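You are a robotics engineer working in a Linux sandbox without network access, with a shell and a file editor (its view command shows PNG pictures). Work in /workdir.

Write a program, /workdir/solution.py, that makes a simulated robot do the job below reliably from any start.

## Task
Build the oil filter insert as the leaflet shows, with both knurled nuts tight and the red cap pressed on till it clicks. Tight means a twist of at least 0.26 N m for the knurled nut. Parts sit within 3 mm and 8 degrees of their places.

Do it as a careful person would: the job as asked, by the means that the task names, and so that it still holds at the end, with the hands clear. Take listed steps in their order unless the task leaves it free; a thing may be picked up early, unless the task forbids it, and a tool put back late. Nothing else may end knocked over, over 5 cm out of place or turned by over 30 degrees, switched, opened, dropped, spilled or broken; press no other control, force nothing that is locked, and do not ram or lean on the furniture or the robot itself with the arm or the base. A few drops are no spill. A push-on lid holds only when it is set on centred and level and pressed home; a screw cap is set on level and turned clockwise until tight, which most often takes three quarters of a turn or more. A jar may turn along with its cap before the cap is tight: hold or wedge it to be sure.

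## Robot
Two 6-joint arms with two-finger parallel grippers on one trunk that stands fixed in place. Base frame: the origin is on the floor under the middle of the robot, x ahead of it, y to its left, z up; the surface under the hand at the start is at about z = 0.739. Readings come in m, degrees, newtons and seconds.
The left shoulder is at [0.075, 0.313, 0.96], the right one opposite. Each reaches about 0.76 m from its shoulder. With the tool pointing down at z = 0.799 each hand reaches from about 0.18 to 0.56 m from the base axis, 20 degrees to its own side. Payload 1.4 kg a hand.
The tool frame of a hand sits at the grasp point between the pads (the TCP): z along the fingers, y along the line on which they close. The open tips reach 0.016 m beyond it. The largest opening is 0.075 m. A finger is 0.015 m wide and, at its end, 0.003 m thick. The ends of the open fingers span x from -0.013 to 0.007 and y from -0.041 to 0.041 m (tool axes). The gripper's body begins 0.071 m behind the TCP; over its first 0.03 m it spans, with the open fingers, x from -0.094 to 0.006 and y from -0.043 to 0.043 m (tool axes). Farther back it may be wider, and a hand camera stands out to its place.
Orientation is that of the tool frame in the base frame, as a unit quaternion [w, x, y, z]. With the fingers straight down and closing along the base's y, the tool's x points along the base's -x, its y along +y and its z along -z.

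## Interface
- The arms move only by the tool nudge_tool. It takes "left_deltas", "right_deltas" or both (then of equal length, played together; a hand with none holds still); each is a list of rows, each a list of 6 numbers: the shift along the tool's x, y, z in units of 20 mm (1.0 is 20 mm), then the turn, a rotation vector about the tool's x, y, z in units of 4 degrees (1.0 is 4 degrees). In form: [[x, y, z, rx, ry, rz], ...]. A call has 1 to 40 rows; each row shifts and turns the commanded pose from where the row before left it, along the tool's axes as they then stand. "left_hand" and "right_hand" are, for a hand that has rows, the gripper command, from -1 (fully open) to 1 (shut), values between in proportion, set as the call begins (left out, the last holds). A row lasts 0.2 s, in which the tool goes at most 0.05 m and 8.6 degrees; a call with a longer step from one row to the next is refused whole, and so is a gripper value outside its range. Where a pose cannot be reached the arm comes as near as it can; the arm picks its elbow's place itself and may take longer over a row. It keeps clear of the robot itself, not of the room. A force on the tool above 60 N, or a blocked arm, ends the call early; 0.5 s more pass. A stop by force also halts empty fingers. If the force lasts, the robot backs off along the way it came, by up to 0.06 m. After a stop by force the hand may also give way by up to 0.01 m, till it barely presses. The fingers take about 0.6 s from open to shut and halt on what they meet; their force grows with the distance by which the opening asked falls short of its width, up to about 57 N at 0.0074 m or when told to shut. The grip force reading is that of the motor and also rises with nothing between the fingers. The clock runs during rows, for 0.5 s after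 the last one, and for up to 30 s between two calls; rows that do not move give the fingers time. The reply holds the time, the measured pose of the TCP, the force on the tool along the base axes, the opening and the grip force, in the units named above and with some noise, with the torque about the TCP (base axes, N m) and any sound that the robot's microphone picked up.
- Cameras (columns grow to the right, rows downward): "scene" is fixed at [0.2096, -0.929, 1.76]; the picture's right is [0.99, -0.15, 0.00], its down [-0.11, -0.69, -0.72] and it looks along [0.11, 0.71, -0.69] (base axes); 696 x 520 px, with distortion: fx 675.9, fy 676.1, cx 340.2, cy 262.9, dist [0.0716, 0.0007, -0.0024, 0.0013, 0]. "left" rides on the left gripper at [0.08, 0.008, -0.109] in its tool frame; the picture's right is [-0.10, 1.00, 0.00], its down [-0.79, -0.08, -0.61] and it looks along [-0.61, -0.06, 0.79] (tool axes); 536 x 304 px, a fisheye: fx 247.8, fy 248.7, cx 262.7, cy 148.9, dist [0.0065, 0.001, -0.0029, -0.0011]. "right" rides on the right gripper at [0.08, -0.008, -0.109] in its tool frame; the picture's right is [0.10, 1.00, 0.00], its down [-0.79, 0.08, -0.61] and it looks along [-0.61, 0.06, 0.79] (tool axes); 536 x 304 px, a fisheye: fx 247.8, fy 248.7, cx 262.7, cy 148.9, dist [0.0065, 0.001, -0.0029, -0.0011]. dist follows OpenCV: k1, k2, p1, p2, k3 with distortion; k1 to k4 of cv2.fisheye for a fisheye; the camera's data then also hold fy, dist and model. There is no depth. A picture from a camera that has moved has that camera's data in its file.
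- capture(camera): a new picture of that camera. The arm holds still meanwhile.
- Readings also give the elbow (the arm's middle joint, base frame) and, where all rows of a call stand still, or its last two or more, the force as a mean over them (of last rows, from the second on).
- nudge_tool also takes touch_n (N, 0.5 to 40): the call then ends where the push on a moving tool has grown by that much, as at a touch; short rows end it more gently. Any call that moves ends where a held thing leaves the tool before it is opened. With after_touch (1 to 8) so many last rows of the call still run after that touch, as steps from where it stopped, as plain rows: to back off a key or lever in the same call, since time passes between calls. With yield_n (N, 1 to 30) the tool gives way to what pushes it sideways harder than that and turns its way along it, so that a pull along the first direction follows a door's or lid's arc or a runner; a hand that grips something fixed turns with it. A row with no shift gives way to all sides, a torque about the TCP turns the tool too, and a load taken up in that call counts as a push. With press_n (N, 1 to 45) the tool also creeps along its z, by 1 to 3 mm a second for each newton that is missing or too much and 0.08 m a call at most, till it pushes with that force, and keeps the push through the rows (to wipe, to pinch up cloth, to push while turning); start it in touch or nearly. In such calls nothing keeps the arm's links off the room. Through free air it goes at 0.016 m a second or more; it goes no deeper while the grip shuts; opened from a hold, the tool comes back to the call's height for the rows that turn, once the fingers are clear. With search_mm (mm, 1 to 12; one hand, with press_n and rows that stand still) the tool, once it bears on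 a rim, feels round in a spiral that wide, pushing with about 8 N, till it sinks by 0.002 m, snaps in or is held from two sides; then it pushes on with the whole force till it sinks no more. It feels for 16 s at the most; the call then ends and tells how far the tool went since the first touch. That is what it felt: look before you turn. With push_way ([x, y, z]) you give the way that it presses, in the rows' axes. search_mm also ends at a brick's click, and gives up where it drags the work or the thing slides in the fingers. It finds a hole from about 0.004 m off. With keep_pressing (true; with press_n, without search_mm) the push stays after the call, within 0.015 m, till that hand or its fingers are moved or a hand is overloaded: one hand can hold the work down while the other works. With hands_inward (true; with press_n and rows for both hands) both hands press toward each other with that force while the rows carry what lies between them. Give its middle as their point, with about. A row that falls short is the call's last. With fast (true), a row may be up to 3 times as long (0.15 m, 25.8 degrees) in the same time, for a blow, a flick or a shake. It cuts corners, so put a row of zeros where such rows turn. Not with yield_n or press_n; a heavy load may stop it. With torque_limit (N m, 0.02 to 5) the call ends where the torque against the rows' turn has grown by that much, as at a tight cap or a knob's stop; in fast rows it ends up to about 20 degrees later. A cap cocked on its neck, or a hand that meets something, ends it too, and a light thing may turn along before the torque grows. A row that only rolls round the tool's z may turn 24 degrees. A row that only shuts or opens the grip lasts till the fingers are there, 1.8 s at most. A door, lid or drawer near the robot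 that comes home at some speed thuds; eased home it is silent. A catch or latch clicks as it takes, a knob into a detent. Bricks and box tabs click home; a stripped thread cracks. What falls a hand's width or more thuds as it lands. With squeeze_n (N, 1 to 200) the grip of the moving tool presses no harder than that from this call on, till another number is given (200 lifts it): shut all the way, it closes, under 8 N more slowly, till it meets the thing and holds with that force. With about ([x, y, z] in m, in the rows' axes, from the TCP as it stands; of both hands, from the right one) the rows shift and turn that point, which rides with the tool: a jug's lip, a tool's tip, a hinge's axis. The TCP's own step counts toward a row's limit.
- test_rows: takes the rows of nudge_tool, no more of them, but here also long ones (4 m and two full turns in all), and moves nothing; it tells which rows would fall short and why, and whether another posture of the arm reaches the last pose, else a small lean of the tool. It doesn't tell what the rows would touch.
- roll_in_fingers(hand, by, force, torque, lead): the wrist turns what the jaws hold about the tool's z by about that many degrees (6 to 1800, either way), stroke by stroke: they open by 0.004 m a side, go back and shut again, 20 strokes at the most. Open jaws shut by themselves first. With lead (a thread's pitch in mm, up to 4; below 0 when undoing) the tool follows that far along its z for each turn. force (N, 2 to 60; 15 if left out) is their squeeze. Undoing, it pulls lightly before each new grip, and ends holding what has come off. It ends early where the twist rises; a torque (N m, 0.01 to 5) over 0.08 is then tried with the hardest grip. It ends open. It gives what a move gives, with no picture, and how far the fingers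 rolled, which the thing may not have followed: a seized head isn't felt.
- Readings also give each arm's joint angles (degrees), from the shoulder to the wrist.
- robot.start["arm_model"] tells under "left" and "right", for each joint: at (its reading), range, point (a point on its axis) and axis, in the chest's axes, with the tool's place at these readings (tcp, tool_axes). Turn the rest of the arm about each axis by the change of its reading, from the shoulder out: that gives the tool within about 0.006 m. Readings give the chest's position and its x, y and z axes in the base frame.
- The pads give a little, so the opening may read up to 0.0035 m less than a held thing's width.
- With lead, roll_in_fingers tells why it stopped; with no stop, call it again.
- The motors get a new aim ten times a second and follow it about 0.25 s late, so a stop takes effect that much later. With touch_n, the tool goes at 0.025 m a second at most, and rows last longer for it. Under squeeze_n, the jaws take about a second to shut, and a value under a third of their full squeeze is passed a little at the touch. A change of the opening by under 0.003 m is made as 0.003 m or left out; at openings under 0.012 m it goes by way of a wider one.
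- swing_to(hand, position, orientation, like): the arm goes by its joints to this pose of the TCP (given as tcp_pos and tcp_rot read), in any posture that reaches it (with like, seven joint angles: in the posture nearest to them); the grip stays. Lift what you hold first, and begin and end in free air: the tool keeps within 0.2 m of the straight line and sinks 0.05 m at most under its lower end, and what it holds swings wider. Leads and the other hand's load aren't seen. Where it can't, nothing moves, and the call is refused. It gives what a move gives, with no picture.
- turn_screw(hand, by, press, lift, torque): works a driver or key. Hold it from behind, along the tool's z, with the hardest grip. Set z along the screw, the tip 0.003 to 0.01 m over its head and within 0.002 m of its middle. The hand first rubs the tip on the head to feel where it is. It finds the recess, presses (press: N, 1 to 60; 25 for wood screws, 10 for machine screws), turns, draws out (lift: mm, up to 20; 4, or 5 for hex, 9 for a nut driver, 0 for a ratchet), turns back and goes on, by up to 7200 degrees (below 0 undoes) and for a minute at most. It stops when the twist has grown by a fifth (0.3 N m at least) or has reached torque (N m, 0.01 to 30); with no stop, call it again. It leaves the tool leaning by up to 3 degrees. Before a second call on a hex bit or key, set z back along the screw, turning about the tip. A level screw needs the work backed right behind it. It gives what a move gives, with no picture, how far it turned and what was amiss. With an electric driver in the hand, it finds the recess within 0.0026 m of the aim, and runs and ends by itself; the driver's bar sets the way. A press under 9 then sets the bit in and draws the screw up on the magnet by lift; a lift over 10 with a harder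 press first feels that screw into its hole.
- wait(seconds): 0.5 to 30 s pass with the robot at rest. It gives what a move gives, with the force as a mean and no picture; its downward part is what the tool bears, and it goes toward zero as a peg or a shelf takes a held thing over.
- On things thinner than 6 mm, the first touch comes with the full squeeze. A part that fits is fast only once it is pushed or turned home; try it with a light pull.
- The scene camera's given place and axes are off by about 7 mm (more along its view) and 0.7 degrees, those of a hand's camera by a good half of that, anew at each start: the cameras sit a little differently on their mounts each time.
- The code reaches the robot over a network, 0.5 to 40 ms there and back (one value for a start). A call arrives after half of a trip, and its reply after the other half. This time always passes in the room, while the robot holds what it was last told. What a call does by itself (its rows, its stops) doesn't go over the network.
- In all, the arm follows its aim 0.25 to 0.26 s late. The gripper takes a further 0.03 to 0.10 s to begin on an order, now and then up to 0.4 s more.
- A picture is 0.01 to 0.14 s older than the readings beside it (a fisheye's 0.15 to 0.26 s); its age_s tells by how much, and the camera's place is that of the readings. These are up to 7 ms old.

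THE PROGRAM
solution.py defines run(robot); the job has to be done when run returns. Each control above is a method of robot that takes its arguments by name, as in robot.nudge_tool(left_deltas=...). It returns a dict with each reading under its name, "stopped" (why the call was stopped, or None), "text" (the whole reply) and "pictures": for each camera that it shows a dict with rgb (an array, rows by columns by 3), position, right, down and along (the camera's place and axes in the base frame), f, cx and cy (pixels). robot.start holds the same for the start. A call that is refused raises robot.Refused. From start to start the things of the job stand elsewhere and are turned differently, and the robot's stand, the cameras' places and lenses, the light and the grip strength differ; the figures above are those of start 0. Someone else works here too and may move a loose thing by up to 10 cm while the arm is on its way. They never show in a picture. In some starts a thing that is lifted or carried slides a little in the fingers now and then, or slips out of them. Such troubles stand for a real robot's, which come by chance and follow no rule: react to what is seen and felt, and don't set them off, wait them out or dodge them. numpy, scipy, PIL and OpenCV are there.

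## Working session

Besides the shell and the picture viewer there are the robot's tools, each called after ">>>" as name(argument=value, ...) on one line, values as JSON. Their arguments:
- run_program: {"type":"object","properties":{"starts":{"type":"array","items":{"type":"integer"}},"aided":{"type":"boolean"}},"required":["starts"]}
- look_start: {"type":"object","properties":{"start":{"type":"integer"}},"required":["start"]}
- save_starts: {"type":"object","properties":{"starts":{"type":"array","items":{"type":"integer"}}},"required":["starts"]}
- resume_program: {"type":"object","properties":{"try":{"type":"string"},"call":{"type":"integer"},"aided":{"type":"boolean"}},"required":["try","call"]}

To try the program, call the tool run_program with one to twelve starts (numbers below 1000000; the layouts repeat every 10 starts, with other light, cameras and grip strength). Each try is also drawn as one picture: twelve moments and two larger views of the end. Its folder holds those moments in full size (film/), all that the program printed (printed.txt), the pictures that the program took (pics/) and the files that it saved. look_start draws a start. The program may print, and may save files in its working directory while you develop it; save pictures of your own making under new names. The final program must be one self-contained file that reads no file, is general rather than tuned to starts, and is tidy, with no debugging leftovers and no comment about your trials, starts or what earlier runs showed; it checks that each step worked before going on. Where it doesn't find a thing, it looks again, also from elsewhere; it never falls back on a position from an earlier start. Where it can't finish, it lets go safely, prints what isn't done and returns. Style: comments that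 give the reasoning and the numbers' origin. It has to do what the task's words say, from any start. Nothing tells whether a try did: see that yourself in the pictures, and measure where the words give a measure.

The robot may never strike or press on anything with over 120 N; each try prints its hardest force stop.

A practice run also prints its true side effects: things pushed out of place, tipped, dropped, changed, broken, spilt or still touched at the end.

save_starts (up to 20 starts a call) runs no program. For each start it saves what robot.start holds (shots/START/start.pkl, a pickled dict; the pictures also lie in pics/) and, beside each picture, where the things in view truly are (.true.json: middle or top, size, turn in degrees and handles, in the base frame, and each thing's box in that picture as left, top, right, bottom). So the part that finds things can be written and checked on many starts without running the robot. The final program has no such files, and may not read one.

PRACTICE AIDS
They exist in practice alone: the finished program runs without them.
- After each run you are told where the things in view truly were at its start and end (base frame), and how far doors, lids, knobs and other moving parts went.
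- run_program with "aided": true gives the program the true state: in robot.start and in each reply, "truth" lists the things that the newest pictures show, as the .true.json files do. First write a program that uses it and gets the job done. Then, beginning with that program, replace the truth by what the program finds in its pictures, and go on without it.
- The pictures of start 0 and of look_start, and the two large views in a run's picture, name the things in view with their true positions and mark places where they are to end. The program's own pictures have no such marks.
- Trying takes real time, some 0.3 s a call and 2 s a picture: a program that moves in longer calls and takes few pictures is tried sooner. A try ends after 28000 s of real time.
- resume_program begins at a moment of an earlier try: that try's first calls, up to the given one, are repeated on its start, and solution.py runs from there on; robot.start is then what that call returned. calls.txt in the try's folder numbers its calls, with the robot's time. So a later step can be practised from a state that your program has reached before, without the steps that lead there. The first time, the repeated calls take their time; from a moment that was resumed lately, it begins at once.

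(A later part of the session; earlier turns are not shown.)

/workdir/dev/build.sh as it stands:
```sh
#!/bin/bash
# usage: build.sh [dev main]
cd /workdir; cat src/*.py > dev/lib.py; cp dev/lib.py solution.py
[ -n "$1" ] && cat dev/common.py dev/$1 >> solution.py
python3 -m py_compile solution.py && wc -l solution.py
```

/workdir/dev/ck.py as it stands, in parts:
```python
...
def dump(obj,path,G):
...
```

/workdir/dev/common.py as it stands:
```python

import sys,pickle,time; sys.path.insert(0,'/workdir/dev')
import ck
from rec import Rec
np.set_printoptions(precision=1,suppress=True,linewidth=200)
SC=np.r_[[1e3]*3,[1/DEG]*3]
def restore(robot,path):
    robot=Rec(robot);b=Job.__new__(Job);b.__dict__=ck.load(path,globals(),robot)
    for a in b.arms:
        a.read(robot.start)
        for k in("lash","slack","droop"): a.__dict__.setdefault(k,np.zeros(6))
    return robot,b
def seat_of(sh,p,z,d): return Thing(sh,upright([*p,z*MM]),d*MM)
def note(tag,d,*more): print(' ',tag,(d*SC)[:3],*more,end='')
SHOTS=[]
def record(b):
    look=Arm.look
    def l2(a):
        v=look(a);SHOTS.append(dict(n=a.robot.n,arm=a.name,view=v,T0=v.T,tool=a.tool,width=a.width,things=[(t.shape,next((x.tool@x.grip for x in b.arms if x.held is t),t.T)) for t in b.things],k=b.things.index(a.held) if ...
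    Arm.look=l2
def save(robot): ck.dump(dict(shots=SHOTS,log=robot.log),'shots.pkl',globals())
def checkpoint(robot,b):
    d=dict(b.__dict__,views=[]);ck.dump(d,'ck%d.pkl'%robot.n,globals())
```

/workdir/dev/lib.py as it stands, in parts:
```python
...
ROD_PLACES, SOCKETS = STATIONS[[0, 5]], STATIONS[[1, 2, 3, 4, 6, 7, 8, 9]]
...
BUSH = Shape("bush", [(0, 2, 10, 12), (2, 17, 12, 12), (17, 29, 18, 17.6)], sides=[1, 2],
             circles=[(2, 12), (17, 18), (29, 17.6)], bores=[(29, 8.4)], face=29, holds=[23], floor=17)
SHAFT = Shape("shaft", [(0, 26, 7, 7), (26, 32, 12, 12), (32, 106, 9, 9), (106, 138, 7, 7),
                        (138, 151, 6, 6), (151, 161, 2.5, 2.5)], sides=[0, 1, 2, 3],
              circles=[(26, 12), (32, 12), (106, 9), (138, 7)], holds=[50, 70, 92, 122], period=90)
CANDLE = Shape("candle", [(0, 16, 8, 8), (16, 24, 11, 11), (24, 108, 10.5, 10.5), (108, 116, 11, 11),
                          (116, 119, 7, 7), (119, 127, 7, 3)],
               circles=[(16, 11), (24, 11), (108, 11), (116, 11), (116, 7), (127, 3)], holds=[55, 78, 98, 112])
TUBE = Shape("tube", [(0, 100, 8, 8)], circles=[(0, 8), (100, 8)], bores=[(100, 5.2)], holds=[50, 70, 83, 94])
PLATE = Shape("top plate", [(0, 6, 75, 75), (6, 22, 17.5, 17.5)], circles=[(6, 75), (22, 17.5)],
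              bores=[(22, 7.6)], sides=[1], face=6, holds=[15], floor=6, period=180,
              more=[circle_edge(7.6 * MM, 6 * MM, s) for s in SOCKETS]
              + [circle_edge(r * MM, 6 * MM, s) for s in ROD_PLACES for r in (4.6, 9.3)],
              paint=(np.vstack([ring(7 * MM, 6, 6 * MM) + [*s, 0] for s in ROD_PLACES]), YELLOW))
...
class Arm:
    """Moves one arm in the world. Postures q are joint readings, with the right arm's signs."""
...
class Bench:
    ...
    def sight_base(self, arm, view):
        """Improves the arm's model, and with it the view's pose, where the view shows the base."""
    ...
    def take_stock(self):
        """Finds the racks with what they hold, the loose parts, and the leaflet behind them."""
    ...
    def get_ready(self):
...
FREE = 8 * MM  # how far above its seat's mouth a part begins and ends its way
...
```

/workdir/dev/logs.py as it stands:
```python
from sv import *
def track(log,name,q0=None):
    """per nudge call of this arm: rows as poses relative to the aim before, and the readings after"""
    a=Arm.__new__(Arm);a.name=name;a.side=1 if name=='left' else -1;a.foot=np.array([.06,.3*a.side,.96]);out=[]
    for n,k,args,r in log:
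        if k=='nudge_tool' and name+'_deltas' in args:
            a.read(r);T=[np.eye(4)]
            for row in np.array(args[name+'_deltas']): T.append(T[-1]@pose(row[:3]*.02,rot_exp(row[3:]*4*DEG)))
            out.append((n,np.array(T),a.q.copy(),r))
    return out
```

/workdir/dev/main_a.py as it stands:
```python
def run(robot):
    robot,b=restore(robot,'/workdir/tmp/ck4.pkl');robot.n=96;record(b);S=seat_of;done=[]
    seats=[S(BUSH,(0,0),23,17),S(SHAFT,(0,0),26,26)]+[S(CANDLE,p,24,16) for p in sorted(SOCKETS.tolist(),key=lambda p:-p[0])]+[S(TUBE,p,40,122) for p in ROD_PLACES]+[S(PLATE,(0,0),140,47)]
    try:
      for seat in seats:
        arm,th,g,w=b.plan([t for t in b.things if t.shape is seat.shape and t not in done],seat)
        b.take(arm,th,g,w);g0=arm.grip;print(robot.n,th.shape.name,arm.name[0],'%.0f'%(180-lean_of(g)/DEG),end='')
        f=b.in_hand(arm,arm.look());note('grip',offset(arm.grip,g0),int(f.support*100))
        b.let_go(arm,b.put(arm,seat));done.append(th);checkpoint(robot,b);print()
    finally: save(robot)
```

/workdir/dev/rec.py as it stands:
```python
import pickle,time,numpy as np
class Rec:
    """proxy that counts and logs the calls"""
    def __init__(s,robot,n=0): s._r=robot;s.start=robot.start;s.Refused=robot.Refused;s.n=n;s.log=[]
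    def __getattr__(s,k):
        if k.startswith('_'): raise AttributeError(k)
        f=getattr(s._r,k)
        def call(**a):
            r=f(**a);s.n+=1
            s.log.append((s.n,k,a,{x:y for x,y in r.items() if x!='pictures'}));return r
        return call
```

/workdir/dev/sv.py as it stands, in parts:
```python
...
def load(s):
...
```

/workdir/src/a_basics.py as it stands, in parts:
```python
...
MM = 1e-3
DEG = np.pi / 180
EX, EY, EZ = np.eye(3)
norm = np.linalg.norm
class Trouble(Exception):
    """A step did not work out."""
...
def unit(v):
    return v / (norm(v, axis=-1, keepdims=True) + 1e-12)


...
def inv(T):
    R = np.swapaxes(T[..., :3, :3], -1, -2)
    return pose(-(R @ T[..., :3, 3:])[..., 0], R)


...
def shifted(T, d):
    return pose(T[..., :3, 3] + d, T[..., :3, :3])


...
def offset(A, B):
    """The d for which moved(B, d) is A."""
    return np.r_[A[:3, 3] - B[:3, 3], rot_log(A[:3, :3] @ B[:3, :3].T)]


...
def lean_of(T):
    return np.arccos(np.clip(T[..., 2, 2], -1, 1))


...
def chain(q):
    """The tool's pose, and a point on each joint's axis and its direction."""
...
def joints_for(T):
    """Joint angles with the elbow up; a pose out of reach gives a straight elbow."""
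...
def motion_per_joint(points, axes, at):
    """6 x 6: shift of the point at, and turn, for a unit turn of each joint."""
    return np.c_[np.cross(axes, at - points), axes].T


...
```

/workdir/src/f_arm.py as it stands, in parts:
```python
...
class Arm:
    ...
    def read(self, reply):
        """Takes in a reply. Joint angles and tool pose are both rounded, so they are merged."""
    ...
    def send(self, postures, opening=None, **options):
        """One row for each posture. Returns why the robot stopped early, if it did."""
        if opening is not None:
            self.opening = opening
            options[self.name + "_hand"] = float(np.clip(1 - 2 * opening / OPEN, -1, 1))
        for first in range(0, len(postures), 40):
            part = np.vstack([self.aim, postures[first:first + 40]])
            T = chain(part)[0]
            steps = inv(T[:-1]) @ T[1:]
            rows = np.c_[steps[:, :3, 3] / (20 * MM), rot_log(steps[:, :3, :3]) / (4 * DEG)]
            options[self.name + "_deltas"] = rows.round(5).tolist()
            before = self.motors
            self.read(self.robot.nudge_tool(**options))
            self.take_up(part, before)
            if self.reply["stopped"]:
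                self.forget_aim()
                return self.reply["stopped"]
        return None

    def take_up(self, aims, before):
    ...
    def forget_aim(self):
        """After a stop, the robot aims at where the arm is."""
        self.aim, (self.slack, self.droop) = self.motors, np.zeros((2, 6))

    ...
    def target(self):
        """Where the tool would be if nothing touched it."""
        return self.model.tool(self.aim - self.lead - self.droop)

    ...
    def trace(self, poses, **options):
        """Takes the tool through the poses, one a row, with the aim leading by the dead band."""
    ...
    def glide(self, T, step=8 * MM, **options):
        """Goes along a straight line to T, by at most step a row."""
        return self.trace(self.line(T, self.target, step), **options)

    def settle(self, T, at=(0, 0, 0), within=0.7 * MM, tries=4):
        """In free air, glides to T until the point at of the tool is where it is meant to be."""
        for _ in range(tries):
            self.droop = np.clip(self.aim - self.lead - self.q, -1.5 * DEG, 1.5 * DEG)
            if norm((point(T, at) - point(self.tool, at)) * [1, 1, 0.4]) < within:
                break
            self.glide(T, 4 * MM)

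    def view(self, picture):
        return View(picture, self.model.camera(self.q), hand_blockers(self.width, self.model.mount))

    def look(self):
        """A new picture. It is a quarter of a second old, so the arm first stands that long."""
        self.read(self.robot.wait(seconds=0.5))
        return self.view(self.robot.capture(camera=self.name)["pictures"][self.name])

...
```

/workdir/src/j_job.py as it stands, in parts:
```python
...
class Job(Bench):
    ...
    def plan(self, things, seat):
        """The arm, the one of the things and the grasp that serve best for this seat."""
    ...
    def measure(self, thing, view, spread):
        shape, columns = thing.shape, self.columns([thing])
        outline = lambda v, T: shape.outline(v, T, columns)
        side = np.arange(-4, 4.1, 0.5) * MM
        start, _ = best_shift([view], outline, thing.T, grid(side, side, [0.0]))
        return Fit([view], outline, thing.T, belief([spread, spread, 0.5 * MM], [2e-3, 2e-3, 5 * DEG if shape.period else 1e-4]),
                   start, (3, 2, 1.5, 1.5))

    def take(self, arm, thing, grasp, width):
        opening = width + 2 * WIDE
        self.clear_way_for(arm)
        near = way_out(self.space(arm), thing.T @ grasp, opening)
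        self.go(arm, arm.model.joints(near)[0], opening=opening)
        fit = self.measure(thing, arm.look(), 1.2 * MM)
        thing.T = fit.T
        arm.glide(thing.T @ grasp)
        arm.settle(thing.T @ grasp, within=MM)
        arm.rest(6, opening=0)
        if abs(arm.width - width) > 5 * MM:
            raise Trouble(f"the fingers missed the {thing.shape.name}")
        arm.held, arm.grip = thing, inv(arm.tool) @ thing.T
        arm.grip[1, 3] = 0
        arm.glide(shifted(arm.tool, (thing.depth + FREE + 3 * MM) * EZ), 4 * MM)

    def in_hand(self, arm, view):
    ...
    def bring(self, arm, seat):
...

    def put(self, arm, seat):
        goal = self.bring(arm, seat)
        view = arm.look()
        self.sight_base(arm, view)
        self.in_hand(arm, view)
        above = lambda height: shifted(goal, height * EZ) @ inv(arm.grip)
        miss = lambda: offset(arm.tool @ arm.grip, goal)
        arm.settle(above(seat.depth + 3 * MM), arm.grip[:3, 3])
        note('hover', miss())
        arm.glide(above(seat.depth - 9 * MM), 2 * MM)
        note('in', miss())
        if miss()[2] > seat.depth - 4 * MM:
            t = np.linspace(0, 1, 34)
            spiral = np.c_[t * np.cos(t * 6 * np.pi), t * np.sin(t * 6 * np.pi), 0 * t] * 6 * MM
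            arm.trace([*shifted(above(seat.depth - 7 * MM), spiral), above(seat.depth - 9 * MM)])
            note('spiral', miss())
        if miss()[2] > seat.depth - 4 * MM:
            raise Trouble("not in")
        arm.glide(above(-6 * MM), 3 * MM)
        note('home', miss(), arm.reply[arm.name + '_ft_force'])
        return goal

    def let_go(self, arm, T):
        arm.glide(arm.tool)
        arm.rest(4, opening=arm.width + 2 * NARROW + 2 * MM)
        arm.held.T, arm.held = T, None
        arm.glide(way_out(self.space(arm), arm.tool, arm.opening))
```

```bash
cd /workdir/dev; cat > t30.py <<'E'
from logs import *
import sys,plot
np.set_printoptions(precision=2,suppress=True,linewidth=200,sign=' ',floatmode='fixed')
Arm.lash=np.zeros(6)
for run in sys.argv[1:]:
  d=ck.load('../runs/%s/shots.pkl'%run,vars(lib))
  for h in('left','right'):
    tr=track(d['log'],h);aim=chain(tr[0][2])[0];E=[];Tq=[]
    for n,T,q,r in tr[1:]:
        aim=aim@T[-1]
        if r['stopped']: aim=chain(q)[0];continue
        a=joints_for(aim);Tt,p,ax=chain(q);J=motion_per_joint(p,ax,Tt[:3,3])
        E.append(a-q);Tq.append(-J.T@np.r_[r[h+'_ft_force'],r[h+'_ft_torque']])
    E=np.diff(E,axis=0)/DEG;sd=np.std(Tq,0);Tq=np.diff(Tq,axis=0)
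    print(run,h,len(E),'Nm/deg',(Tq*Tq).sum(0)/(E*Tq).sum(0),'corr',(E*Tq).sum(0)/norm(E,axis=0)/norm(Tq,axis=0),'sd tau',sd)
print(d['log'][-1][3]['text'])
E
python3 t30.py 016_start4 010_start0; cat plot.py | head -20; cat main_b.py
```

```text
016_start4 left 53 Nm/deg [ 8.04  2.51  9.21  9.16  5.31  4.41] corr [ 0.24  0.58  0.16  0.10  0.10  0.07] sd tau [ 0.28  0.65  0.74  0.47  0.11  0.05]
016_start4 right 15 Nm/deg [-35.73   4.47  20.58  21.61   1.66  -0.74] corr [-0.09  0.49  0.12  0.08  0.34 -0.64] sd tau [ 0.20  0.66  0.78  0.55  0.07  0.05]
010_start0 left 88 Nm/deg [-16.12   1.64  26.23   1.31   2.39  -3.17] corr [-0.09  0.75  0.05  0.41  0.28 -0.08] sd tau [ 0.32  0.62  0.64  0.40  0.13  0.05]
010_start0 right 58 Nm/deg [ 4.91  1.65 -4.67  1.34  0.70  0.60] corr [ 0.27  0.59 -0.17  0.36  0.52  0.44] sd tau [ 0.23  0.54  0.45  0.33  0.16  0.06]
clock: 733.6
left_tcp_pos: [0.3121, 0.4796, 1.0356]
left_tcp_rot: [0.188, -0.285, 0.939, 0.048]
left_ft_force: [1.4, 0.4, 1.1]
left_mean force: [1.32, 0.37, 1.1]
left_ft_torque: [-0.04, -0.04, 0.03]
left_width: 0.0749
left_finger_force: 0.1
left_joint angles: [-36.2, -1.7, 0.0, 93.8, 65.7, 88.1, -2.0]
left_elbow: [0.0701, 0.3069, 1.2242]
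right_tcp_pos: [0.4987, -0.2805, 0.8194]
right_tcp_rot: [0.19, 0.009, 0.981, 0.031]
right_ft_force: [-1.1, 0.5, -0.3]
right_mean force: [0.63, 0.02, -1.51]
right_ft_torque: [-0.05, -0.04, 0.01]
right_width: 0.0485
right_finger_force: 0.1
right_joint angles: [1.2, 34.1, 0.0, 98.2, 25.6, 87.1, 2.8]
right_elbow: [0.228, -0.2969, 1.179]
right joints allow a turn about the tool's z of: [120.0, -120.0]
chest position: [-0.0002, -0.0002, 0.96]
chest axes: [[1.0, 0.0, 0.0], [0.0, 1.0, 0.0], [0.0, 0.0, 1.0]]
import numpy as np,cv2
COL=[(0,0,0),(0,0,220),(0,160,0),(220,0,0),(200,0,200),(0,160,200),(160,160,0),(120,120,120)]
def panel(series,title='',W=700,H=260,x=None):
    im=np.full((H,W,3),255,np.uint8);S=[np.asarray(s,float) for s in series]
    lo=min(np.nanmin(s) for s in S);hi=max(np.nanmax(s) for s in S)+1e-9;
    X=[np.arange(len(s)) if x is None else np.asarray(x,float) for s in S];x0=min(a.min() for a in X);x1=max(a.max() for a in X)+1e-9
    def ticks(a,b):
        st=10**np.floor(np.log10((b-a)/2));st*=1 if (b-a)/st<8 else 2 if (b-a)/st<16 else 5
        return np.arange(np.ceil(a/st)*st,b,st)
    fy=lambda v:H-20-(v-lo)/(hi-lo)*(H-40);fx=lambda v:55+(v-x0)/(x1-x0)*(W-65)
    for t in ticks(lo,hi): cv2.line(im,(55,int(fy(t))),(W,int(fy(t))),(225,225,225));cv2.putText(im,'%.4g'%round(t,6),(2,int(fy(t))+4),0,.4,(0,0,0))
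    for t in ticks(x0,x1): cv2.line(im,(int(fx(t)),15),(int(fx(t)),H-18),(225,225,225));cv2.putText(im,'%.4g'%round(t,6),(int(fx(t))-8,H-4),0,.4,(0,0,0))
    for s,a,c in zip(S,X,COL):
        g=~np.isnan(s);P=np.c_[fx(a),fy(s)][g].astype(np.int32);cv2.polylines(im,[P],False,c,1,cv2.LINE_AA)
        for p in P: cv2.circle(im,(int(p[0]),int(p[1])),2,c,-1)
    cv2.putText(im,str(title),(60,13),0,.45,(0,0,0));return im
def save(ps,out,cols=2):
    while len(ps)%cols: ps.append(np.full_like(ps[0],255))
    cv2.imwrite(out,np.vstack([np.hstack(ps[i:i+cols]) for i in range(0,len(ps),cols)]))
def run(robot):
    robot,b=restore(robot,'/workdir/tmp/ck4.pkl');a=b.arms[0];np.set_printoptions(precision=2)
    for name,fr,extra in (('still3',[1]*4,0),('still6',[1]*7,0),('decay',[.6,.85,.95,.99,1,1,1],0),('decay0',[.6,.85,.95,.99,.998,1],0),('even',[*np.arange(1,9)/8,1,1,1],0),('extra',[1]*4,1)):
        R=[]
        for sg in (1,-1):
            D=[]
            for k in range(8):
                a.send([a.aim+f*sg*.5*DEG*np.array([1,1,-1,1,1,1]) for f in fr])
                if extra: a.rest(2)
                D.append(offset(chain(a.aim)[0],chain(a.q)[0])*SC)
            R+=list(np.array(D[1:])-np.mean(D[1:],0))
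        print(name,np.std(R,0))
```

```bash
cd /workdir && python3 - <<'E'
s=open('src/f_arm.py').read()
a=s.index("    def settle(");b=s.index("    def view(")
s=s[:a]+'''    def approach(self, T, legs=(10, 5, 2)):
        """Glides to T through free air. Every call ends half a millimetre off at random, so the
        droop is averaged over stops at these distances (mm) before T; going back would add slack."""
        back = unit(self.target[:3, 3] - T[:3, 3])
        for count, left in enumerate((*legs, 0)):
            self.glide(shifted(T, back * left * MM))
            self.droop = self.droop + (self.aim - self.lead - self.q - self.droop) / (1.4 + 0.5 * count)

'''+s[b:]
s=s.replace('''            if self.reply["stopped"]:
                self.forget_aim()
                return self.reply["stopped"]
        return None
''','''            stopped = self.reply["stopped"]
            if stopped:
                self.forget_aim()
            if self.held and self.width < 5 * MM:
                raise Trouble(f"the {self.held.shape.name} slipped out of the fingers")
            if stopped:
                return stopped
        return None
''')
open('src/f_arm.py','w').write(s)
s=open('src/j_job.py').read()
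s=s.replace('''        thing.T = fit.T
        arm.glide(thing.T @ grasp)
        arm.settle(thing.T @ grasp, within=MM)
''','''        note('seen', offset(fit.T, thing.T), int(fit.support * 100))
        if fit.support < 0.45:
            raise Trouble(f"the {thing.shape.name} is not where it was")
        thing.T = fit.T
        arm.approach(thing.T @ grasp, (14, 5))
        note('at', offset(arm.tool, thing.T @ grasp))
''').replace("np.arange(-4, 4.1, 0.5)","np.arange(-8, 8.1, 0.5)")
a=s.index("    def put(");b=s.index("    def let_go(")
s=s[:a]+'''    def put(self, arm, seat):
        goal = self.bring(arm, seat)
        above = lambda height: shifted(goal, height * EZ) @ inv(arm.grip)
        miss = lambda: offset(arm.tool @ arm.grip, goal)
        for _ in range(4):
            view = arm.look()
            based = self.sight_base(arm, view)
            before = arm.grip
            fit = self.in_hand(arm, view)
            note('regrip', offset(arm.grip, before), int(fit.support * 100), based)
            arm.glide(above(seat.depth + FREE + 2 * MM))
            arm.approach(above(seat.depth + 3 * MM), (4, 2))
            note('hover', miss())
            arm.trace([above(seat.depth + z * MM) for z in np.arange(2, -8, -1.5)])
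            note('in', miss())
            if miss()[2] < seat.depth - 3.5 * MM:
                break
            arm.glide(above(seat.depth + FREE), 4 * MM)
        else:
            raise Trouble("not in")
        arm.glide(above(-6 * MM), 3 * MM)
        note('home', miss(), arm.reply[arm.name + '_ft_force'])
        return goal

'''+s[b:]
open('src/j_job.py','w').write(s)
s=open('dev/common.py').read()
s=s.replace("def note(tag,d,*more): print(' ',tag,(d*SC)[:3],*more,end='')","LOG=open('log.txt','w')\ndef say(*a,end='\\n'): print(*a,end=end,file=LOG,flush=True)\ndef note(tag,d,*more): say(' '+tag,','.join('%.1f'%x for x in (d*SC)[:3]),*more,end='')")
open('dev/common.py','w').write(s)
open('dev/main_a.py','w').write('''def run(robot):
    robot=Rec(robot);b=Job(robot);b.get_ready();b.take_stock();ck.dump(b.__dict__,'ck%d.pkl'%robot.n,globals());record(b);S=seat_of;done=[]
    seats=[S(BUSH,(0,0),23,17),S(SHAFT,(0,0),26,26)]+[S(CANDLE,p,24,16) for p in sorted(SOCKETS.tolist(),key=lambda p:-p[0])]+[S(TUBE,p,40,122) for p in ROD_PLACES]+[S(PLATE,(0,0),140,47)]
    try:
      for seat in seats:
        arm,th,g,w=b.plan([t for t in b.things if t.shape is seat.shape and t not in done],seat)
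        say(robot.n,th.shape.name[:5],arm.name[0],'%.0f/%.0f'%(180-lean_of(g)/DEG,g[2,3]*1e3),end='')
        try:
            b.take(arm,th,g,w);g0=arm.grip
            f=b.in_hand(arm,arm.look());note('grip',offset(arm.grip,g0),int(f.support*100))
            b.let_go(arm,b.put(arm,seat));done.append(th);arm.look();checkpoint(robot,b);say()
        except Trouble as e:
            say(' TROUBLE',robot.n,e);checkpoint(robot,b);arm.look()
            if arm.held and arm.width>5*MM: return
            arm.held=None;b.things.remove(th)
    finally: save(robot)
''')
E
dev/build.sh main_a.py
```

```text
1482 solution.py
```

>>> run_program(starts=[0,1,2,3,4,5,6,7,8,9], aided=true)

```text
start 0: the program ran to its end; ended at 268 s after 114 calls; force stops 0; side effects: cf bush is still touched; picture: runs/017_start0/film.png
truly, at the start (base frame, m): filter candle middle [0.41, 0.287, 0.811], turned -86.0 degrees; filter candle middle [0.465, 0.291, 0.811], turned -86.0 degrees; filter candle middle [0.414, 0.231, 0.811], turned -86.0 degrees; filter candle middle [0.47, 0.235, 0.811], turned -86.0 degrees; filter candle middle [0.38, -0.123, 0.811], turned -89.0 degrees; filter candle middle [0.436, -0.122, 0.811], turned -89.0 degrees; filter candle middle [0.381, -0.179, 0.811], turned -89.0 degrees; filter candle middle [0.437, -0.178, 0.811], turned -89.0 degrees; distance tube middle [0.312, 0.464, 0.821], turned -84.0 degrees; distance tube middle [0.324, 0.348, 0.821], turned -84.0 degrees; bronze bush middle [0.312, 0.239, 0.754], turned -147.0 degrees; drive shaft middle [0.318, 0.406, 0.826], turned -84.0 degrees; top plate middle [0.48, -0.3, 0.75], turned -93.0 degrees; gear wheel middle [0.312, 0.013, 0.746], turned 176.0 degrees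; retaining cap middle [0.409, 0.397, 0.747], turned -70.0 degrees; knurled nut middle [0.315, -0.076, 0.747], turned -8.0 degrees
truly, at the end (base frame, m): filter candle middle [0.41, 0.287, 0.811], turned -86.0 degrees; filter candle middle [0.465, 0.291, 0.811], turned -86.0 degrees; filter candle middle [0.414, 0.231, 0.811], turned -86.0 degrees; filter candle middle [0.47, 0.235, 0.811], turned -86.0 degrees; filter candle middle [0.38, -0.123, 0.811], turned -89.0 degrees; filter candle middle [0.436, -0.122, 0.811], turned -89.0 degrees; filter candle middle [0.381, -0.179, 0.811], turned -89.0 degrees; filter candle middle [0.437, -0.178, 0.811], turned -89.0 degrees; distance tube middle [0.324, 0.348, 0.821], turned -84.0 degrees; bronze bush middle [0.311, 0.24, 0.765], turned -147.0 degrees; drive shaft middle [0.318, 0.406, 0.826], turned -84.0 degrees; top plate middle [0.48, -0.3, 0.75], turned -93.0 degrees; gear wheel middle [0.312, 0.013, 0.746], turned 176.0 degrees; retaining cap middle [0.409, 0.397, 0.747], turned -70.0 degrees; knurled nut middle [0.315, -0.076, 0.747], turned -8.0 degrees; knurled nut middle [0.631, -0.142, 0.747], turned 146.0 degrees

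start 1: the program ran to its end; ended at 260 s after 120 calls; force stops 0; side effects: cf bush is still touched; picture: runs/017_start1/film.png
truly, at the start (base frame, m): filter candle middle [0.487, 0.209, 0.806], turned -94.0 degrees; filter candle middle [0.543, 0.205, 0.806], turned -94.0 degrees; filter candle middle [0.484, 0.153, 0.806], turned -94.0 degrees; filter candle middle [0.54, 0.149, 0.806], turned -94.0 degrees; filter candle middle [0.498, -0.122, 0.806], turned -103.0 degrees; filter candle middle [0.552, -0.135, 0.806], turned -103.0 degrees; filter candle middle [0.485, -0.177, 0.806], turned -103.0 degrees; filter candle middle [0.54, -0.19, 0.806], turned -103.0 degrees; distance tube middle [0.491, 0.444, 0.816], turned -116.0 degrees; distance tube middle [0.439, 0.34, 0.816], turned -116.0 degrees; bronze bush middle [0.631, 0.158, 0.749], turned -132.0 degrees; drive shaft middle [0.465, 0.392, 0.82], turned -116.0 degrees; top plate middle [0.524, -0.329, 0.745], turned -96.0 degrees; gear wheel middle [0.376, -0.211, 0.741], turned -92.0 degrees; retaining cap middle [0.686, 0.289, 0.742], turned 158.0 degrees; knurled nut middle [0.408, 0.106, 0.742], turned -160.0 degrees
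truly, at the end (base frame, m): filter candle middle [0.487, 0.209, 0.806], turned -94.0 degrees; filter candle middle [0.543, 0.205, 0.806], turned -94.0 degrees; filter candle middle [0.484, 0.153, 0.806], turned -94.0 degrees; filter candle middle [0.54, 0.149, 0.806], turned -94.0 degrees; filter candle middle [0.498, -0.122, 0.806], turned -103.0 degrees; filter candle middle [0.552, -0.135, 0.806], turned -103.0 degrees; filter candle middle [0.485, -0.177, 0.806], turned -103.0 degrees; filter candle middle [0.54, -0.19, 0.806], turned -103.0 degrees; distance tube middle [0.491, 0.444, 0.816], turned -116.0 degrees; distance tube middle [0.439, 0.34, 0.816], turned -116.0 degrees; bronze bush middle [0.623, 0.158, 0.749], turned -132.0 degrees; drive shaft middle [0.465, 0.392, 0.82], turned -116.0 degrees; top plate middle [0.524, -0.329, 0.745], turned -96.0 degrees; gear wheel middle [0.376, -0.211, 0.741], turned -92.0 degrees; retaining cap middle [0.686, 0.289, 0.742], turned 158.0 degrees; knurled nut middle [0.408, 0.106, 0.742], turned -160.0 degrees

start 2: the program ran to its end; ended at 454 s after 223 calls; force stops 1, the hardest at 98 N; side effects: cf candle is still touched; picture: runs/017_start2/film.png
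truly, at the start (base frame, m): filter candle middle [0.449, 0.291, 0.804], turned -92.0 degrees; filter candle middle [0.505, 0.288, 0.804], turned -92.0 degrees; filter candle middle [0.447, 0.235, 0.804], turned -92.0 degrees; filter candle middle [0.503, 0.232, 0.804], turned -92.0 degrees; filter candle middle [0.492, -0.105, 0.804], turned -83.0 degrees; filter candle middle [0.548, -0.098, 0.804], turned -83.0 degrees; filter candle middle [0.5, -0.161, 0.804], turned -83.0 degrees; filter candle middle [0.555, -0.154, 0.804], turned -83.0 degrees; distance tube middle [0.525, 0.481, 0.815], turned -101.0 degrees; distance tube middle [0.504, 0.367, 0.815], turned -101.0 degrees; bronze bush middle [0.426, 0.449, 0.747], turned -129.0 degrees; drive shaft middle [0.514, 0.424, 0.819], turned -101.0 degrees; top plate middle [0.529, -0.278, 0.744], turned -88.0 degrees; gear wheel middle [0.393, -0.076, 0.74], turned 79.0 degrees; retaining cap middle [0.583, 0.219, 0.74], turned 79.0 degrees; knurled nut middle [0.527, -0.04, 0.741], turned 82.0 degrees
truly, at the end (base frame, m): filter candle middle [0.451, 0.286, 0.804], turned -97.0 degrees; filter candle middle [0.506, 0.279, 0.804], turned -97.0 degrees; filter candle middle [0.444, 0.23, 0.804], turned -97.0 degrees; filter candle middle [0.5, 0.224, 0.804], turned -97.0 degrees; filter candle middle [0.62, 0.089, 0.82], turned -90.0 degrees; filter candle middle [0.62, 0.05, 0.841], turned -68.0 degrees; filter candle middle [0.499, -0.161, 0.804], turned -82.0 degrees; filter candle middle [0.554, -0.154, 0.804], turned -82.0 degrees; distance tube middle [0.542, 0.442, 0.815], turned -97.0 degrees; distance tube middle [0.529, 0.327, 0.815], turned -100.0 degrees; bronze bush middle [0.554, 0.07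, 0.786], turned 84.0 degrees; drive shaft middle [0.651, 0.065, 0.781], turned -104.0 degrees; top plate middle [0.529, -0.278, 0.744], turned -88.0 degrees; gear wheel middle [0.393, -0.076, 0.74], turned 79.0 degrees; retaining cap middle [0.583, 0.219, 0.74], turned 79.0 degrees; knurled nut middle [0.527, -0.04, 0.741], turned 82.0 degrees

start 3: the program ran to its end; ended at 811 s after 403 calls; force stops 0; side effects: none; picture: runs/017_start3/film.png
truly, at the start (base frame, m): filter candle middle [0.373, 0.377, 0.802], turned -79.0 degrees; filter candle middle [0.428, 0.388, 0.802], turned -79.0 degrees; filter candle middle [0.384, 0.322, 0.802], turned -79.0 degrees; filter candle middle [0.439, 0.333, 0.802], turned -79.0 degrees; filter candle middle [0.471, -0.008, 0.802], turned -88.0 degrees; filter candle middle [0.527, -0.006, 0.802], turned -88.0 degrees; filter candle middle [0.474, -0.064, 0.802], turned -88.0 degrees; filter candle middle [0.53, -0.062, 0.802], turned -88.0 degrees; distance tube middle [0.377, 0.578, 0.813], turned -94.0 degrees; distance tube middle [0.368, 0.463, 0.813], turned -94.0 degrees; bronze bush middle [0.527, 0.344, 0.745], turned 39.0 degrees; drive shaft middle [0.372, 0.52, 0.817], turned -94.0 degrees; top plate middle [0.593, -0.191, 0.742], turned 13.0 degrees; gear wheel middle [0.355, -0.099, 0.738], turned -98.0 degrees; retaining cap middle [0.247, 0.508, 0.738], turned -43.0 degrees; knurled nut middle [0.426, -0.25, 0.739], turned -118.0 degrees
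truly, at the end (base frame, m): filter candle middle [0.525, 0.164, 0.818], turned -137.0 degrees; filter candle middle [0.502, 0.193, 0.818], turned -110.0 degrees; filter candle middle [0.508, 0.096, 0.818], turned -99.0 degrees; filter candle middle [0.528, 0.127, 0.818], turned -140.0 degrees; filter candle middle [0.431, 0.188, 0.818], turned -116.0 degrees; filter candle middle [0.438, 0.091, 0.818], turned -71.0 degrees; filter candle middle [0.412, 0.156, 0.818], turned 18.0 degrees; filter candle middle [0.414, 0.12, 0.818], turned -86.0 degrees; distance tube middle [0.475, 0.082, 0.821], turned -137.0 degrees; distance tube middle [0.466, 0.202, 0.821], turned 177.0 degrees; bronze bush middle [0.517, 0.428, 0.745], turned 42.0 degrees; drive shaft middle [0.452, 0.195, 0.779], turned -161.0 degrees; top plate middle [0.47, 0.143, 0.882], turned 94.0 degrees; gear wheel middle [0.355, -0.099, 0.738], turned -98.0 degrees; retaining cap middle [0.247, 0.508, 0.738], turned -43.0 degrees; knurled nut middle [0.426, -0.25, 0.739], turned -118.0 degrees

start 4: the program ran to its end; ended at 877 s after 434 calls; force stops 0; side effects: none; picture: runs/017_start4/film.png
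truly, at the start (base frame, m): filter candle middle [0.325, 0.239, 0.807], turned -107.0 degrees; filter candle middle [0.378, 0.223, 0.807], turned -107.0 degrees; filter candle middle [0.308, 0.186, 0.807], turned -107.0 degrees; filter candle middle [0.362, 0.169, 0.807], turned -107.0 degrees; filter candle middle [0.452, -0.162, 0.807], turned -92.0 degrees; filter candle middle [0.508, -0.164, 0.807], turned -92.0 degrees; filter candle middle [0.45, -0.218, 0.807], turned -92.0 degrees; filter candle middle [0.506, -0.22, 0.807], turned -92.0 degrees; distance tube middle [0.415, 0.426, 0.818], turned -75.0 degrees; distance tube middle [0.444, 0.314, 0.818], turned -75.0 degrees; bronze bush middle [0.561, 0.118, 0.75], turned -82.0 degrees; drive shaft middle [0.43, 0.37, 0.822], turned -75.0 degrees; top plate middle [0.439, -0.354, 0.747], turned -99.0 degrees; gear wheel middle [0.305, -0.095, 0.743], turned -133.0 degrees; retaining cap middle [0.326, 0.014, 0.743], turned -164.0 degrees; knurled nut middle [0.303, -0.349, 0.744], turned 39.0 degrees
truly, at the end (base frame, m): filter candle middle [0.535, 0.01, 0.823], turned -135.0 degrees; filter candle middle [0.515, 0.041, 0.823], turned -123.0 degrees; filter candle middle [0.533, -0.027, 0.823], turned -92.0 degrees; filter candle middle [0.445, 0.046, 0.823], turned -147.0 degrees; filter candle middle [0.438, -0.05, 0.823], turned -85.0 degrees; filter candle middle [0.508, -0.056, 0.823], turned -84.0 degrees; filter candle middle [0.421, 0.018, 0.823], turned 108.0 degrees; filter candle middle [0.419, -0.019, 0.823], turned -88.0 degrees; distance tube middle [0.482, 0.055, 0.826], turned -95.0 degrees; distance tube middle [0.473, -0.065, 0.826], turned -102.0 degrees; bronze bush middle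 [0.477, -0.004, 0.773], turned -60.0 degrees; drive shaft middle [0.477, -0.004, 0.842], turned -81.0 degrees; top plate middle [0.477, -0.004, 0.887], turned -94.0 degrees; gear wheel middle [0.305, -0.095, 0.743], turned -133.0 degrees; retaining cap middle [0.326, 0.014, 0.743], turned -164.0 degrees; knurled nut middle [0.303, -0.349, 0.744], turned 39.0 degrees

start 5: the program ran to its end; ended at 693 s after 347 calls; force stops 0; side effects: cf candle is still touched; picture: runs/017_start5/film.png
truly, at the start (base frame, m): filter candle middle [0.449, 0.222, 0.809], turned -86.0 degrees; filter candle middle [0.504, 0.227, 0.809], turned -86.0 degrees; filter candle middle [0.453, 0.167, 0.809], turned -86.0 degrees; filter candle middle [0.509, 0.171, 0.809], turned -86.0 degrees; filter candle middle [0.376, -0.137, 0.809], turned -101.0 degrees; filter candle middle [0.431, -0.148, 0.809], turned -101.0 degrees; filter candle middle [0.365, -0.192, 0.809], turned -101.0 degrees; filter candle middle [0.42, -0.203, 0.809], turned -101.0 degrees; distance tube middle [0.472, 0.423, 0.819], turned -123.0 degrees; distance tube middle [0.408, 0.326, 0.819], turned -123.0 degrees; bronze bush middle [0.608, 0.251, 0.752], turned -173.0 degrees; drive shaft middle [0.44, 0.374, 0.823], turned -123.0 degrees; top plate middle [0.529, -0.34, 0.748], turned 98.0 degrees; gear wheel middle [0.367, 0.057, 0.744], turned 125.0 degrees; retaining cap middle [0.385, 0.173, 0.745], turned -123.0 degrees; knurled nut middle [0.578, 0.191, 0.745], turned 106.0 degrees
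truly, at the end (base frame, m): filter candle middle [0.598, 0.032, 0.825], turned -128.0 degrees; filter candle middle [0.578, 0.063, 0.825], turned -98.0 degrees; filter candle middle [0.596, -0.005, 0.825], turned -72.0 degrees; filter candle middle [0.501, -0.03, 0.825], turned -37.0 degrees; filter candle middle [0.484, 0.038, 0.848], turned -88.0 degrees; filter candle middle [0.431, -0.148, 0.809], turned -101.0 degrees; filter candle middle [0.572, -0.033, 0.825], turned -94.0 degrees; filter candle middle [0.507, 0.067, 0.825], turned -95.0 degrees; distance tube middle [0.464, 0.422, 0.819], turned -123.0 degrees; distance tube middle [0.401, 0.325, 0.819], turned -123.0 degrees; bronze bush middle [0.54, 0.016, 0.775], turned 168.0 degrees; drive shaft middle [0.54, 0.016, 0.843], turned -58.0 degrees; top plate middle [0.529, -0.34, 0.748], turned 98.0 degrees; gear wheel middle [0.367, 0.057, 0.744], turned 125.0 degrees; retaining cap middle [0.385, 0.173, 0.745], turned -123.0 degrees; knurled nut middle [0.578, 0.191, 0.745], turned 106.0 degrees

start 6: the program ran to its end; ended at 879 s after 445 calls; force stops 0; side effects: none; picture: runs/017_start6/film.png
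truly, at the start (base frame, m): filter candle middle [0.467, 0.229, 0.809], turned -103.0 degrees; filter candle middle [0.521, 0.217, 0.809], turned -103.0 degrees; filter candle middle [0.454, 0.174, 0.809], turned -103.0 degrees; filter candle middle [0.509, 0.162, 0.809], turned -103.0 degrees; filter candle middle [0.424, -0.158, 0.809], turned -87.0 degrees; filter candle middle [0.48, -0.155, 0.809], turned -87.0 degrees; filter candle middle [0.427, -0.214, 0.809], turned -87.0 degrees; filter candle middle [0.483, -0.211, 0.809], turned -87.0 degrees; distance tube middle [0.567, 0.418, 0.82], turned -94.0 degrees; distance tube middle [0.559, 0.302, 0.82], turned -94.0 degrees; bronze bush middle [0.383, 0.063, 0.752], turned -48.0 degrees; drive shaft middle [0.563, 0.36, 0.824], turned -94.0 degrees; top plate middle [0.616, -0.349, 0.748], turned 3.0 degrees; gear wheel middle [0.385, -0.041, 0.744], turned -11.0 degrees; retaining cap middle [0.467, 0.347, 0.745], turned -15.0 degrees; knurled nut middle [0.456, 0.099, 0.745], turned 171.0 degrees
truly, at the end (base frame, m): filter candle middle [0.534, -0.06, 0.825], turned -129.0 degrees; filter candle middle [0.607, 0.034, 0.825], turned -117.0 degrees; filter candle middle [0.515, 0.008, 0.825], turned -116.0 degrees; filter candle middle [0.513, -0.029, 0.825], turned -130.0 degrees; filter candle middle [0.537, 0.037, 0.825], turned -81.0 degrees; filter candle middle [0.629, 0.004, 0.825], turned -77.0 degrees; filter candle middle [0.604, -0.062, 0.825], turned -111.0 degrees; filter candle middle [0.628, -0.033, 0.825], turned -62.0 degrees; distance tube middle [0.572, 0.048, 0.828], turned 172.0 degrees; distance tube middle [0.569, -0.073, 0.828], turned -107.0 degrees; bronze bush middle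 [0.571, -0.012, 0.775], turned -79.0 degrees; drive shaft middle [0.571, -0.012, 0.844], turned -90.0 degrees; top plate middle [0.571, -0.012, 0.889], turned 88.0 degrees; gear wheel middle [0.385, -0.041, 0.744], turned -11.0 degrees; retaining cap middle [0.467, 0.347, 0.745], turned -15.0 degrees; knurled nut middle [0.456, 0.099, 0.745], turned 171.0 degrees

start 7: the program ran to its end; ended at 262 s after 117 calls; force stops 0; side effects: cf bush is still touched; picture: runs/017_start7/film.png
truly, at the start (base frame, m): filter candle middle [0.372, 0.3, 0.815], turned -92.0 degrees; filter candle middle [0.428, 0.298, 0.815], turned -92.0 degrees; filter candle middle [0.37, 0.244, 0.815], turned -92.0 degrees; filter candle middle [0.426, 0.242, 0.815], turned -92.0 degrees; filter candle middle [0.489, -0.063, 0.815], turned -73.0 degrees; filter candle middle [0.543, -0.047, 0.815], turned -73.0 degrees; filter candle middle [0.506, -0.117, 0.815], turned -73.0 degrees; filter candle middle [0.56, -0.1, 0.815], turned -73.0 degrees; distance tube middle [0.535, 0.511, 0.825], turned -84.0 degrees; distance tube middle [0.547, 0.396, 0.825], turned -84.0 degrees; bronze bush middle [0.33, 0.011, 0.758], turned 0.0 degrees; drive shaft middle [0.541, 0.454, 0.83], turned -84.0 degrees; top plate middle [0.496, -0.264, 0.754], turned 108.0 degrees; gear wheel middle [0.347, -0.24, 0.75], turned 151.0 degrees; retaining cap middle [0.577, 0.26, 0.751], turned 59.0 degrees; knurled nut middle [0.427, -0.043, 0.751], turned 101.0 degrees
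truly, at the end (base frame, m): filter candle middle [0.372, 0.3, 0.815], turned -92.0 degrees; filter candle middle [0.428, 0.298, 0.815], turned -92.0 degrees; filter candle middle [0.37, 0.244, 0.815], turned -92.0 degrees; filter candle middle [0.426, 0.242, 0.815], turned -92.0 degrees; filter candle middle [0.489, -0.063, 0.815], turned -73.0 degrees; filter candle middle [0.543, -0.047, 0.815], turned -73.0 degrees; filter candle middle [0.506, -0.117, 0.815], turned -73.0 degrees; filter candle middle [0.56, -0.1, 0.815], turned -73.0 degrees; distance tube middle [0.535, 0.511, 0.825], turned -84.0 degrees; distance tube middle [0.547, 0.396, 0.825], turned -84.0 degrees; bronze bush middle [0.331, 0.014, 0.767], turned 0.0 degrees; drive shaft middle [0.541, 0.454, 0.83], turned -84.0 degrees; top plate middle [0.496, -0.264, 0.754], turned 108.0 degrees; gear wheel middle [0.347, -0.24, 0.75], turned 151.0 degrees; retaining cap middle [0.577, 0.26, 0.751], turned 59.0 degrees; knurled nut middle [0.427, -0.043, 0.751], turned 101.0 degrees

start 8: the program ran to its end; ended at 267 s after 117 calls; force stops 0; side effects: cf bush is still touched; picture: runs/017_start8/film.png
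truly, at the start (base frame, m): filter candle middle [0.413, 0.223, 0.81], turned -73.0 degrees; filter candle middle [0.467, 0.239, 0.81], turned -73.0 degrees; filter candle middle [0.429, 0.169, 0.81], turned -73.0 degrees; filter candle middle [0.483, 0.185, 0.81], turned -73.0 degrees; filter candle middle [0.418, -0.134, 0.81], turned -87.0 degrees; filter candle middle [0.473, -0.13, 0.81], turned -87.0 degrees; filter candle middle [0.421, -0.189, 0.81], turned -87.0 degrees; filter candle middle [0.477, -0.186, 0.81], turned -87.0 degrees; distance tube middle [0.525, 0.437, 0.821], turned -58.0 degrees; distance tube middle [0.587, 0.338, 0.821], turned -58.0 degrees; bronze bush middle [0.427, 0.379, 0.753], turned 179.0 degrees; drive shaft middle [0.556, 0.388, 0.825], turned -58.0 degrees; top plate middle [0.53, -0.344, 0.749], turned -73.0 degrees; gear wheel middle [0.339, -0.216, 0.745], turned 96.0 degrees; retaining cap middle [0.321, 0.046, 0.746], turned 51.0 degrees; knurled nut middle [0.345, -0.008, 0.746], turned 63.0 degrees
truly, at the end (base frame, m): filter candle middle [0.413, 0.223, 0.81], turned -73.0 degrees; filter candle middle [0.467, 0.239, 0.81], turned -73.0 degrees; filter candle middle [0.429, 0.169, 0.81], turned -73.0 degrees; filter candle middle [0.483, 0.185, 0.81], turned -73.0 degrees; filter candle middle [0.418, -0.134, 0.81], turned -87.0 degrees; filter candle middle [0.473, -0.13, 0.81], turned -87.0 degrees; filter candle middle [0.421, -0.189, 0.81], turned -87.0 degrees; filter candle middle [0.477, -0.186, 0.81], turned -87.0 degrees; distance tube middle [0.525, 0.437, 0.821], turned -58.0 degrees; distance tube middle [0.587, 0.338, 0.821], turned -58.0 degrees; bronze bush middle [0.423, 0.378, 0.761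], turned 179.0 degrees; drive shaft middle [0.556, 0.388, 0.825], turned -58.0 degrees; top plate middle [0.53, -0.344, 0.749], turned -73.0 degrees; gear wheel middle [0.339, -0.216, 0.745], turned 96.0 degrees; knurled nut middle [0.603, -0.192, 0.746], turned 159.0 degrees; shaft holder middle [0.556, 0.388, 0.766], turned -58.0 degrees

start 9: the program ran to its end; ended at 262 s after 120 calls; force stops 0; side effects: cf bush is still touched; picture: runs/017_start9/film.png
truly, at the start (base frame, m): filter candle middle [0.502, 0.186, 0.812], turned -86.0 degrees; filter candle middle [0.558, 0.19, 0.812], turned -86.0 degrees; filter candle middle [0.506, 0.13, 0.812], turned -86.0 degrees; filter candle middle [0.562, 0.134, 0.812], turned -86.0 degrees; filter candle middle [0.382, -0.18, 0.812], turned -78.0 degrees; filter candle middle [0.437, -0.168, 0.812], turned -78.0 degrees; filter candle middle [0.394, -0.235, 0.812], turned -78.0 degrees; filter candle middle [0.448, -0.223, 0.812], turned -78.0 degrees; distance tube middle [0.493, 0.395, 0.823], turned -54.0 degrees; distance tube middle [0.561, 0.302, 0.823], turned -54.0 degrees; bronze bush middle [0.394, 0.274, 0.755], turned -54.0 degrees; drive shaft middle [0.527, 0.349, 0.827], turned -54.0 degrees; top plate middle [0.648, -0.341, 0.751], turned -169.0 degrees; gear wheel middle [0.503, -0.373, 0.747], turned -107.0 degrees; retaining cap middle [0.446, -0.061, 0.748], turned -177.0 degrees; knurled nut middle [0.482, 0.067, 0.748], turned -161.0 degrees
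truly, at the end (base frame, m): filter candle middle [0.502, 0.186, 0.812], turned -86.0 degrees; filter candle middle [0.558, 0.19, 0.812], turned -86.0 degrees; filter candle middle [0.506, 0.13, 0.812], turned -86.0 degrees; filter candle middle [0.562, 0.134, 0.812], turned -86.0 degrees; filter candle middle [0.382, -0.18, 0.812], turned -78.0 degrees; filter candle middle [0.437, -0.168, 0.812], turned -78.0 degrees; filter candle middle [0.394, -0.235, 0.812], turned -78.0 degrees; filter candle middle [0.448, -0.223, 0.812], turned -78.0 degrees; distance tube middle [0.493, 0.395, 0.823], turned -54.0 degrees; distance tube middle [0.561, 0.302, 0.823], turned -54.0 degrees; bronze bush middle [0.39, 0.276, 0.764], turned -53.0 degrees; drive shaft middle [0.527, 0.349, 0.827], turned -54.0 degrees; top plate middle [0.648, -0.341, 0.751], turned -169.0 degrees; gear wheel middle [0.503, -0.373, 0.747], turned -107.0 degrees; retaining cap middle [0.446, -0.061, 0.748], turned -177.0 degrees; knurled nut middle [0.482, 0.067, 0.748], turned -161.0 degrees
```

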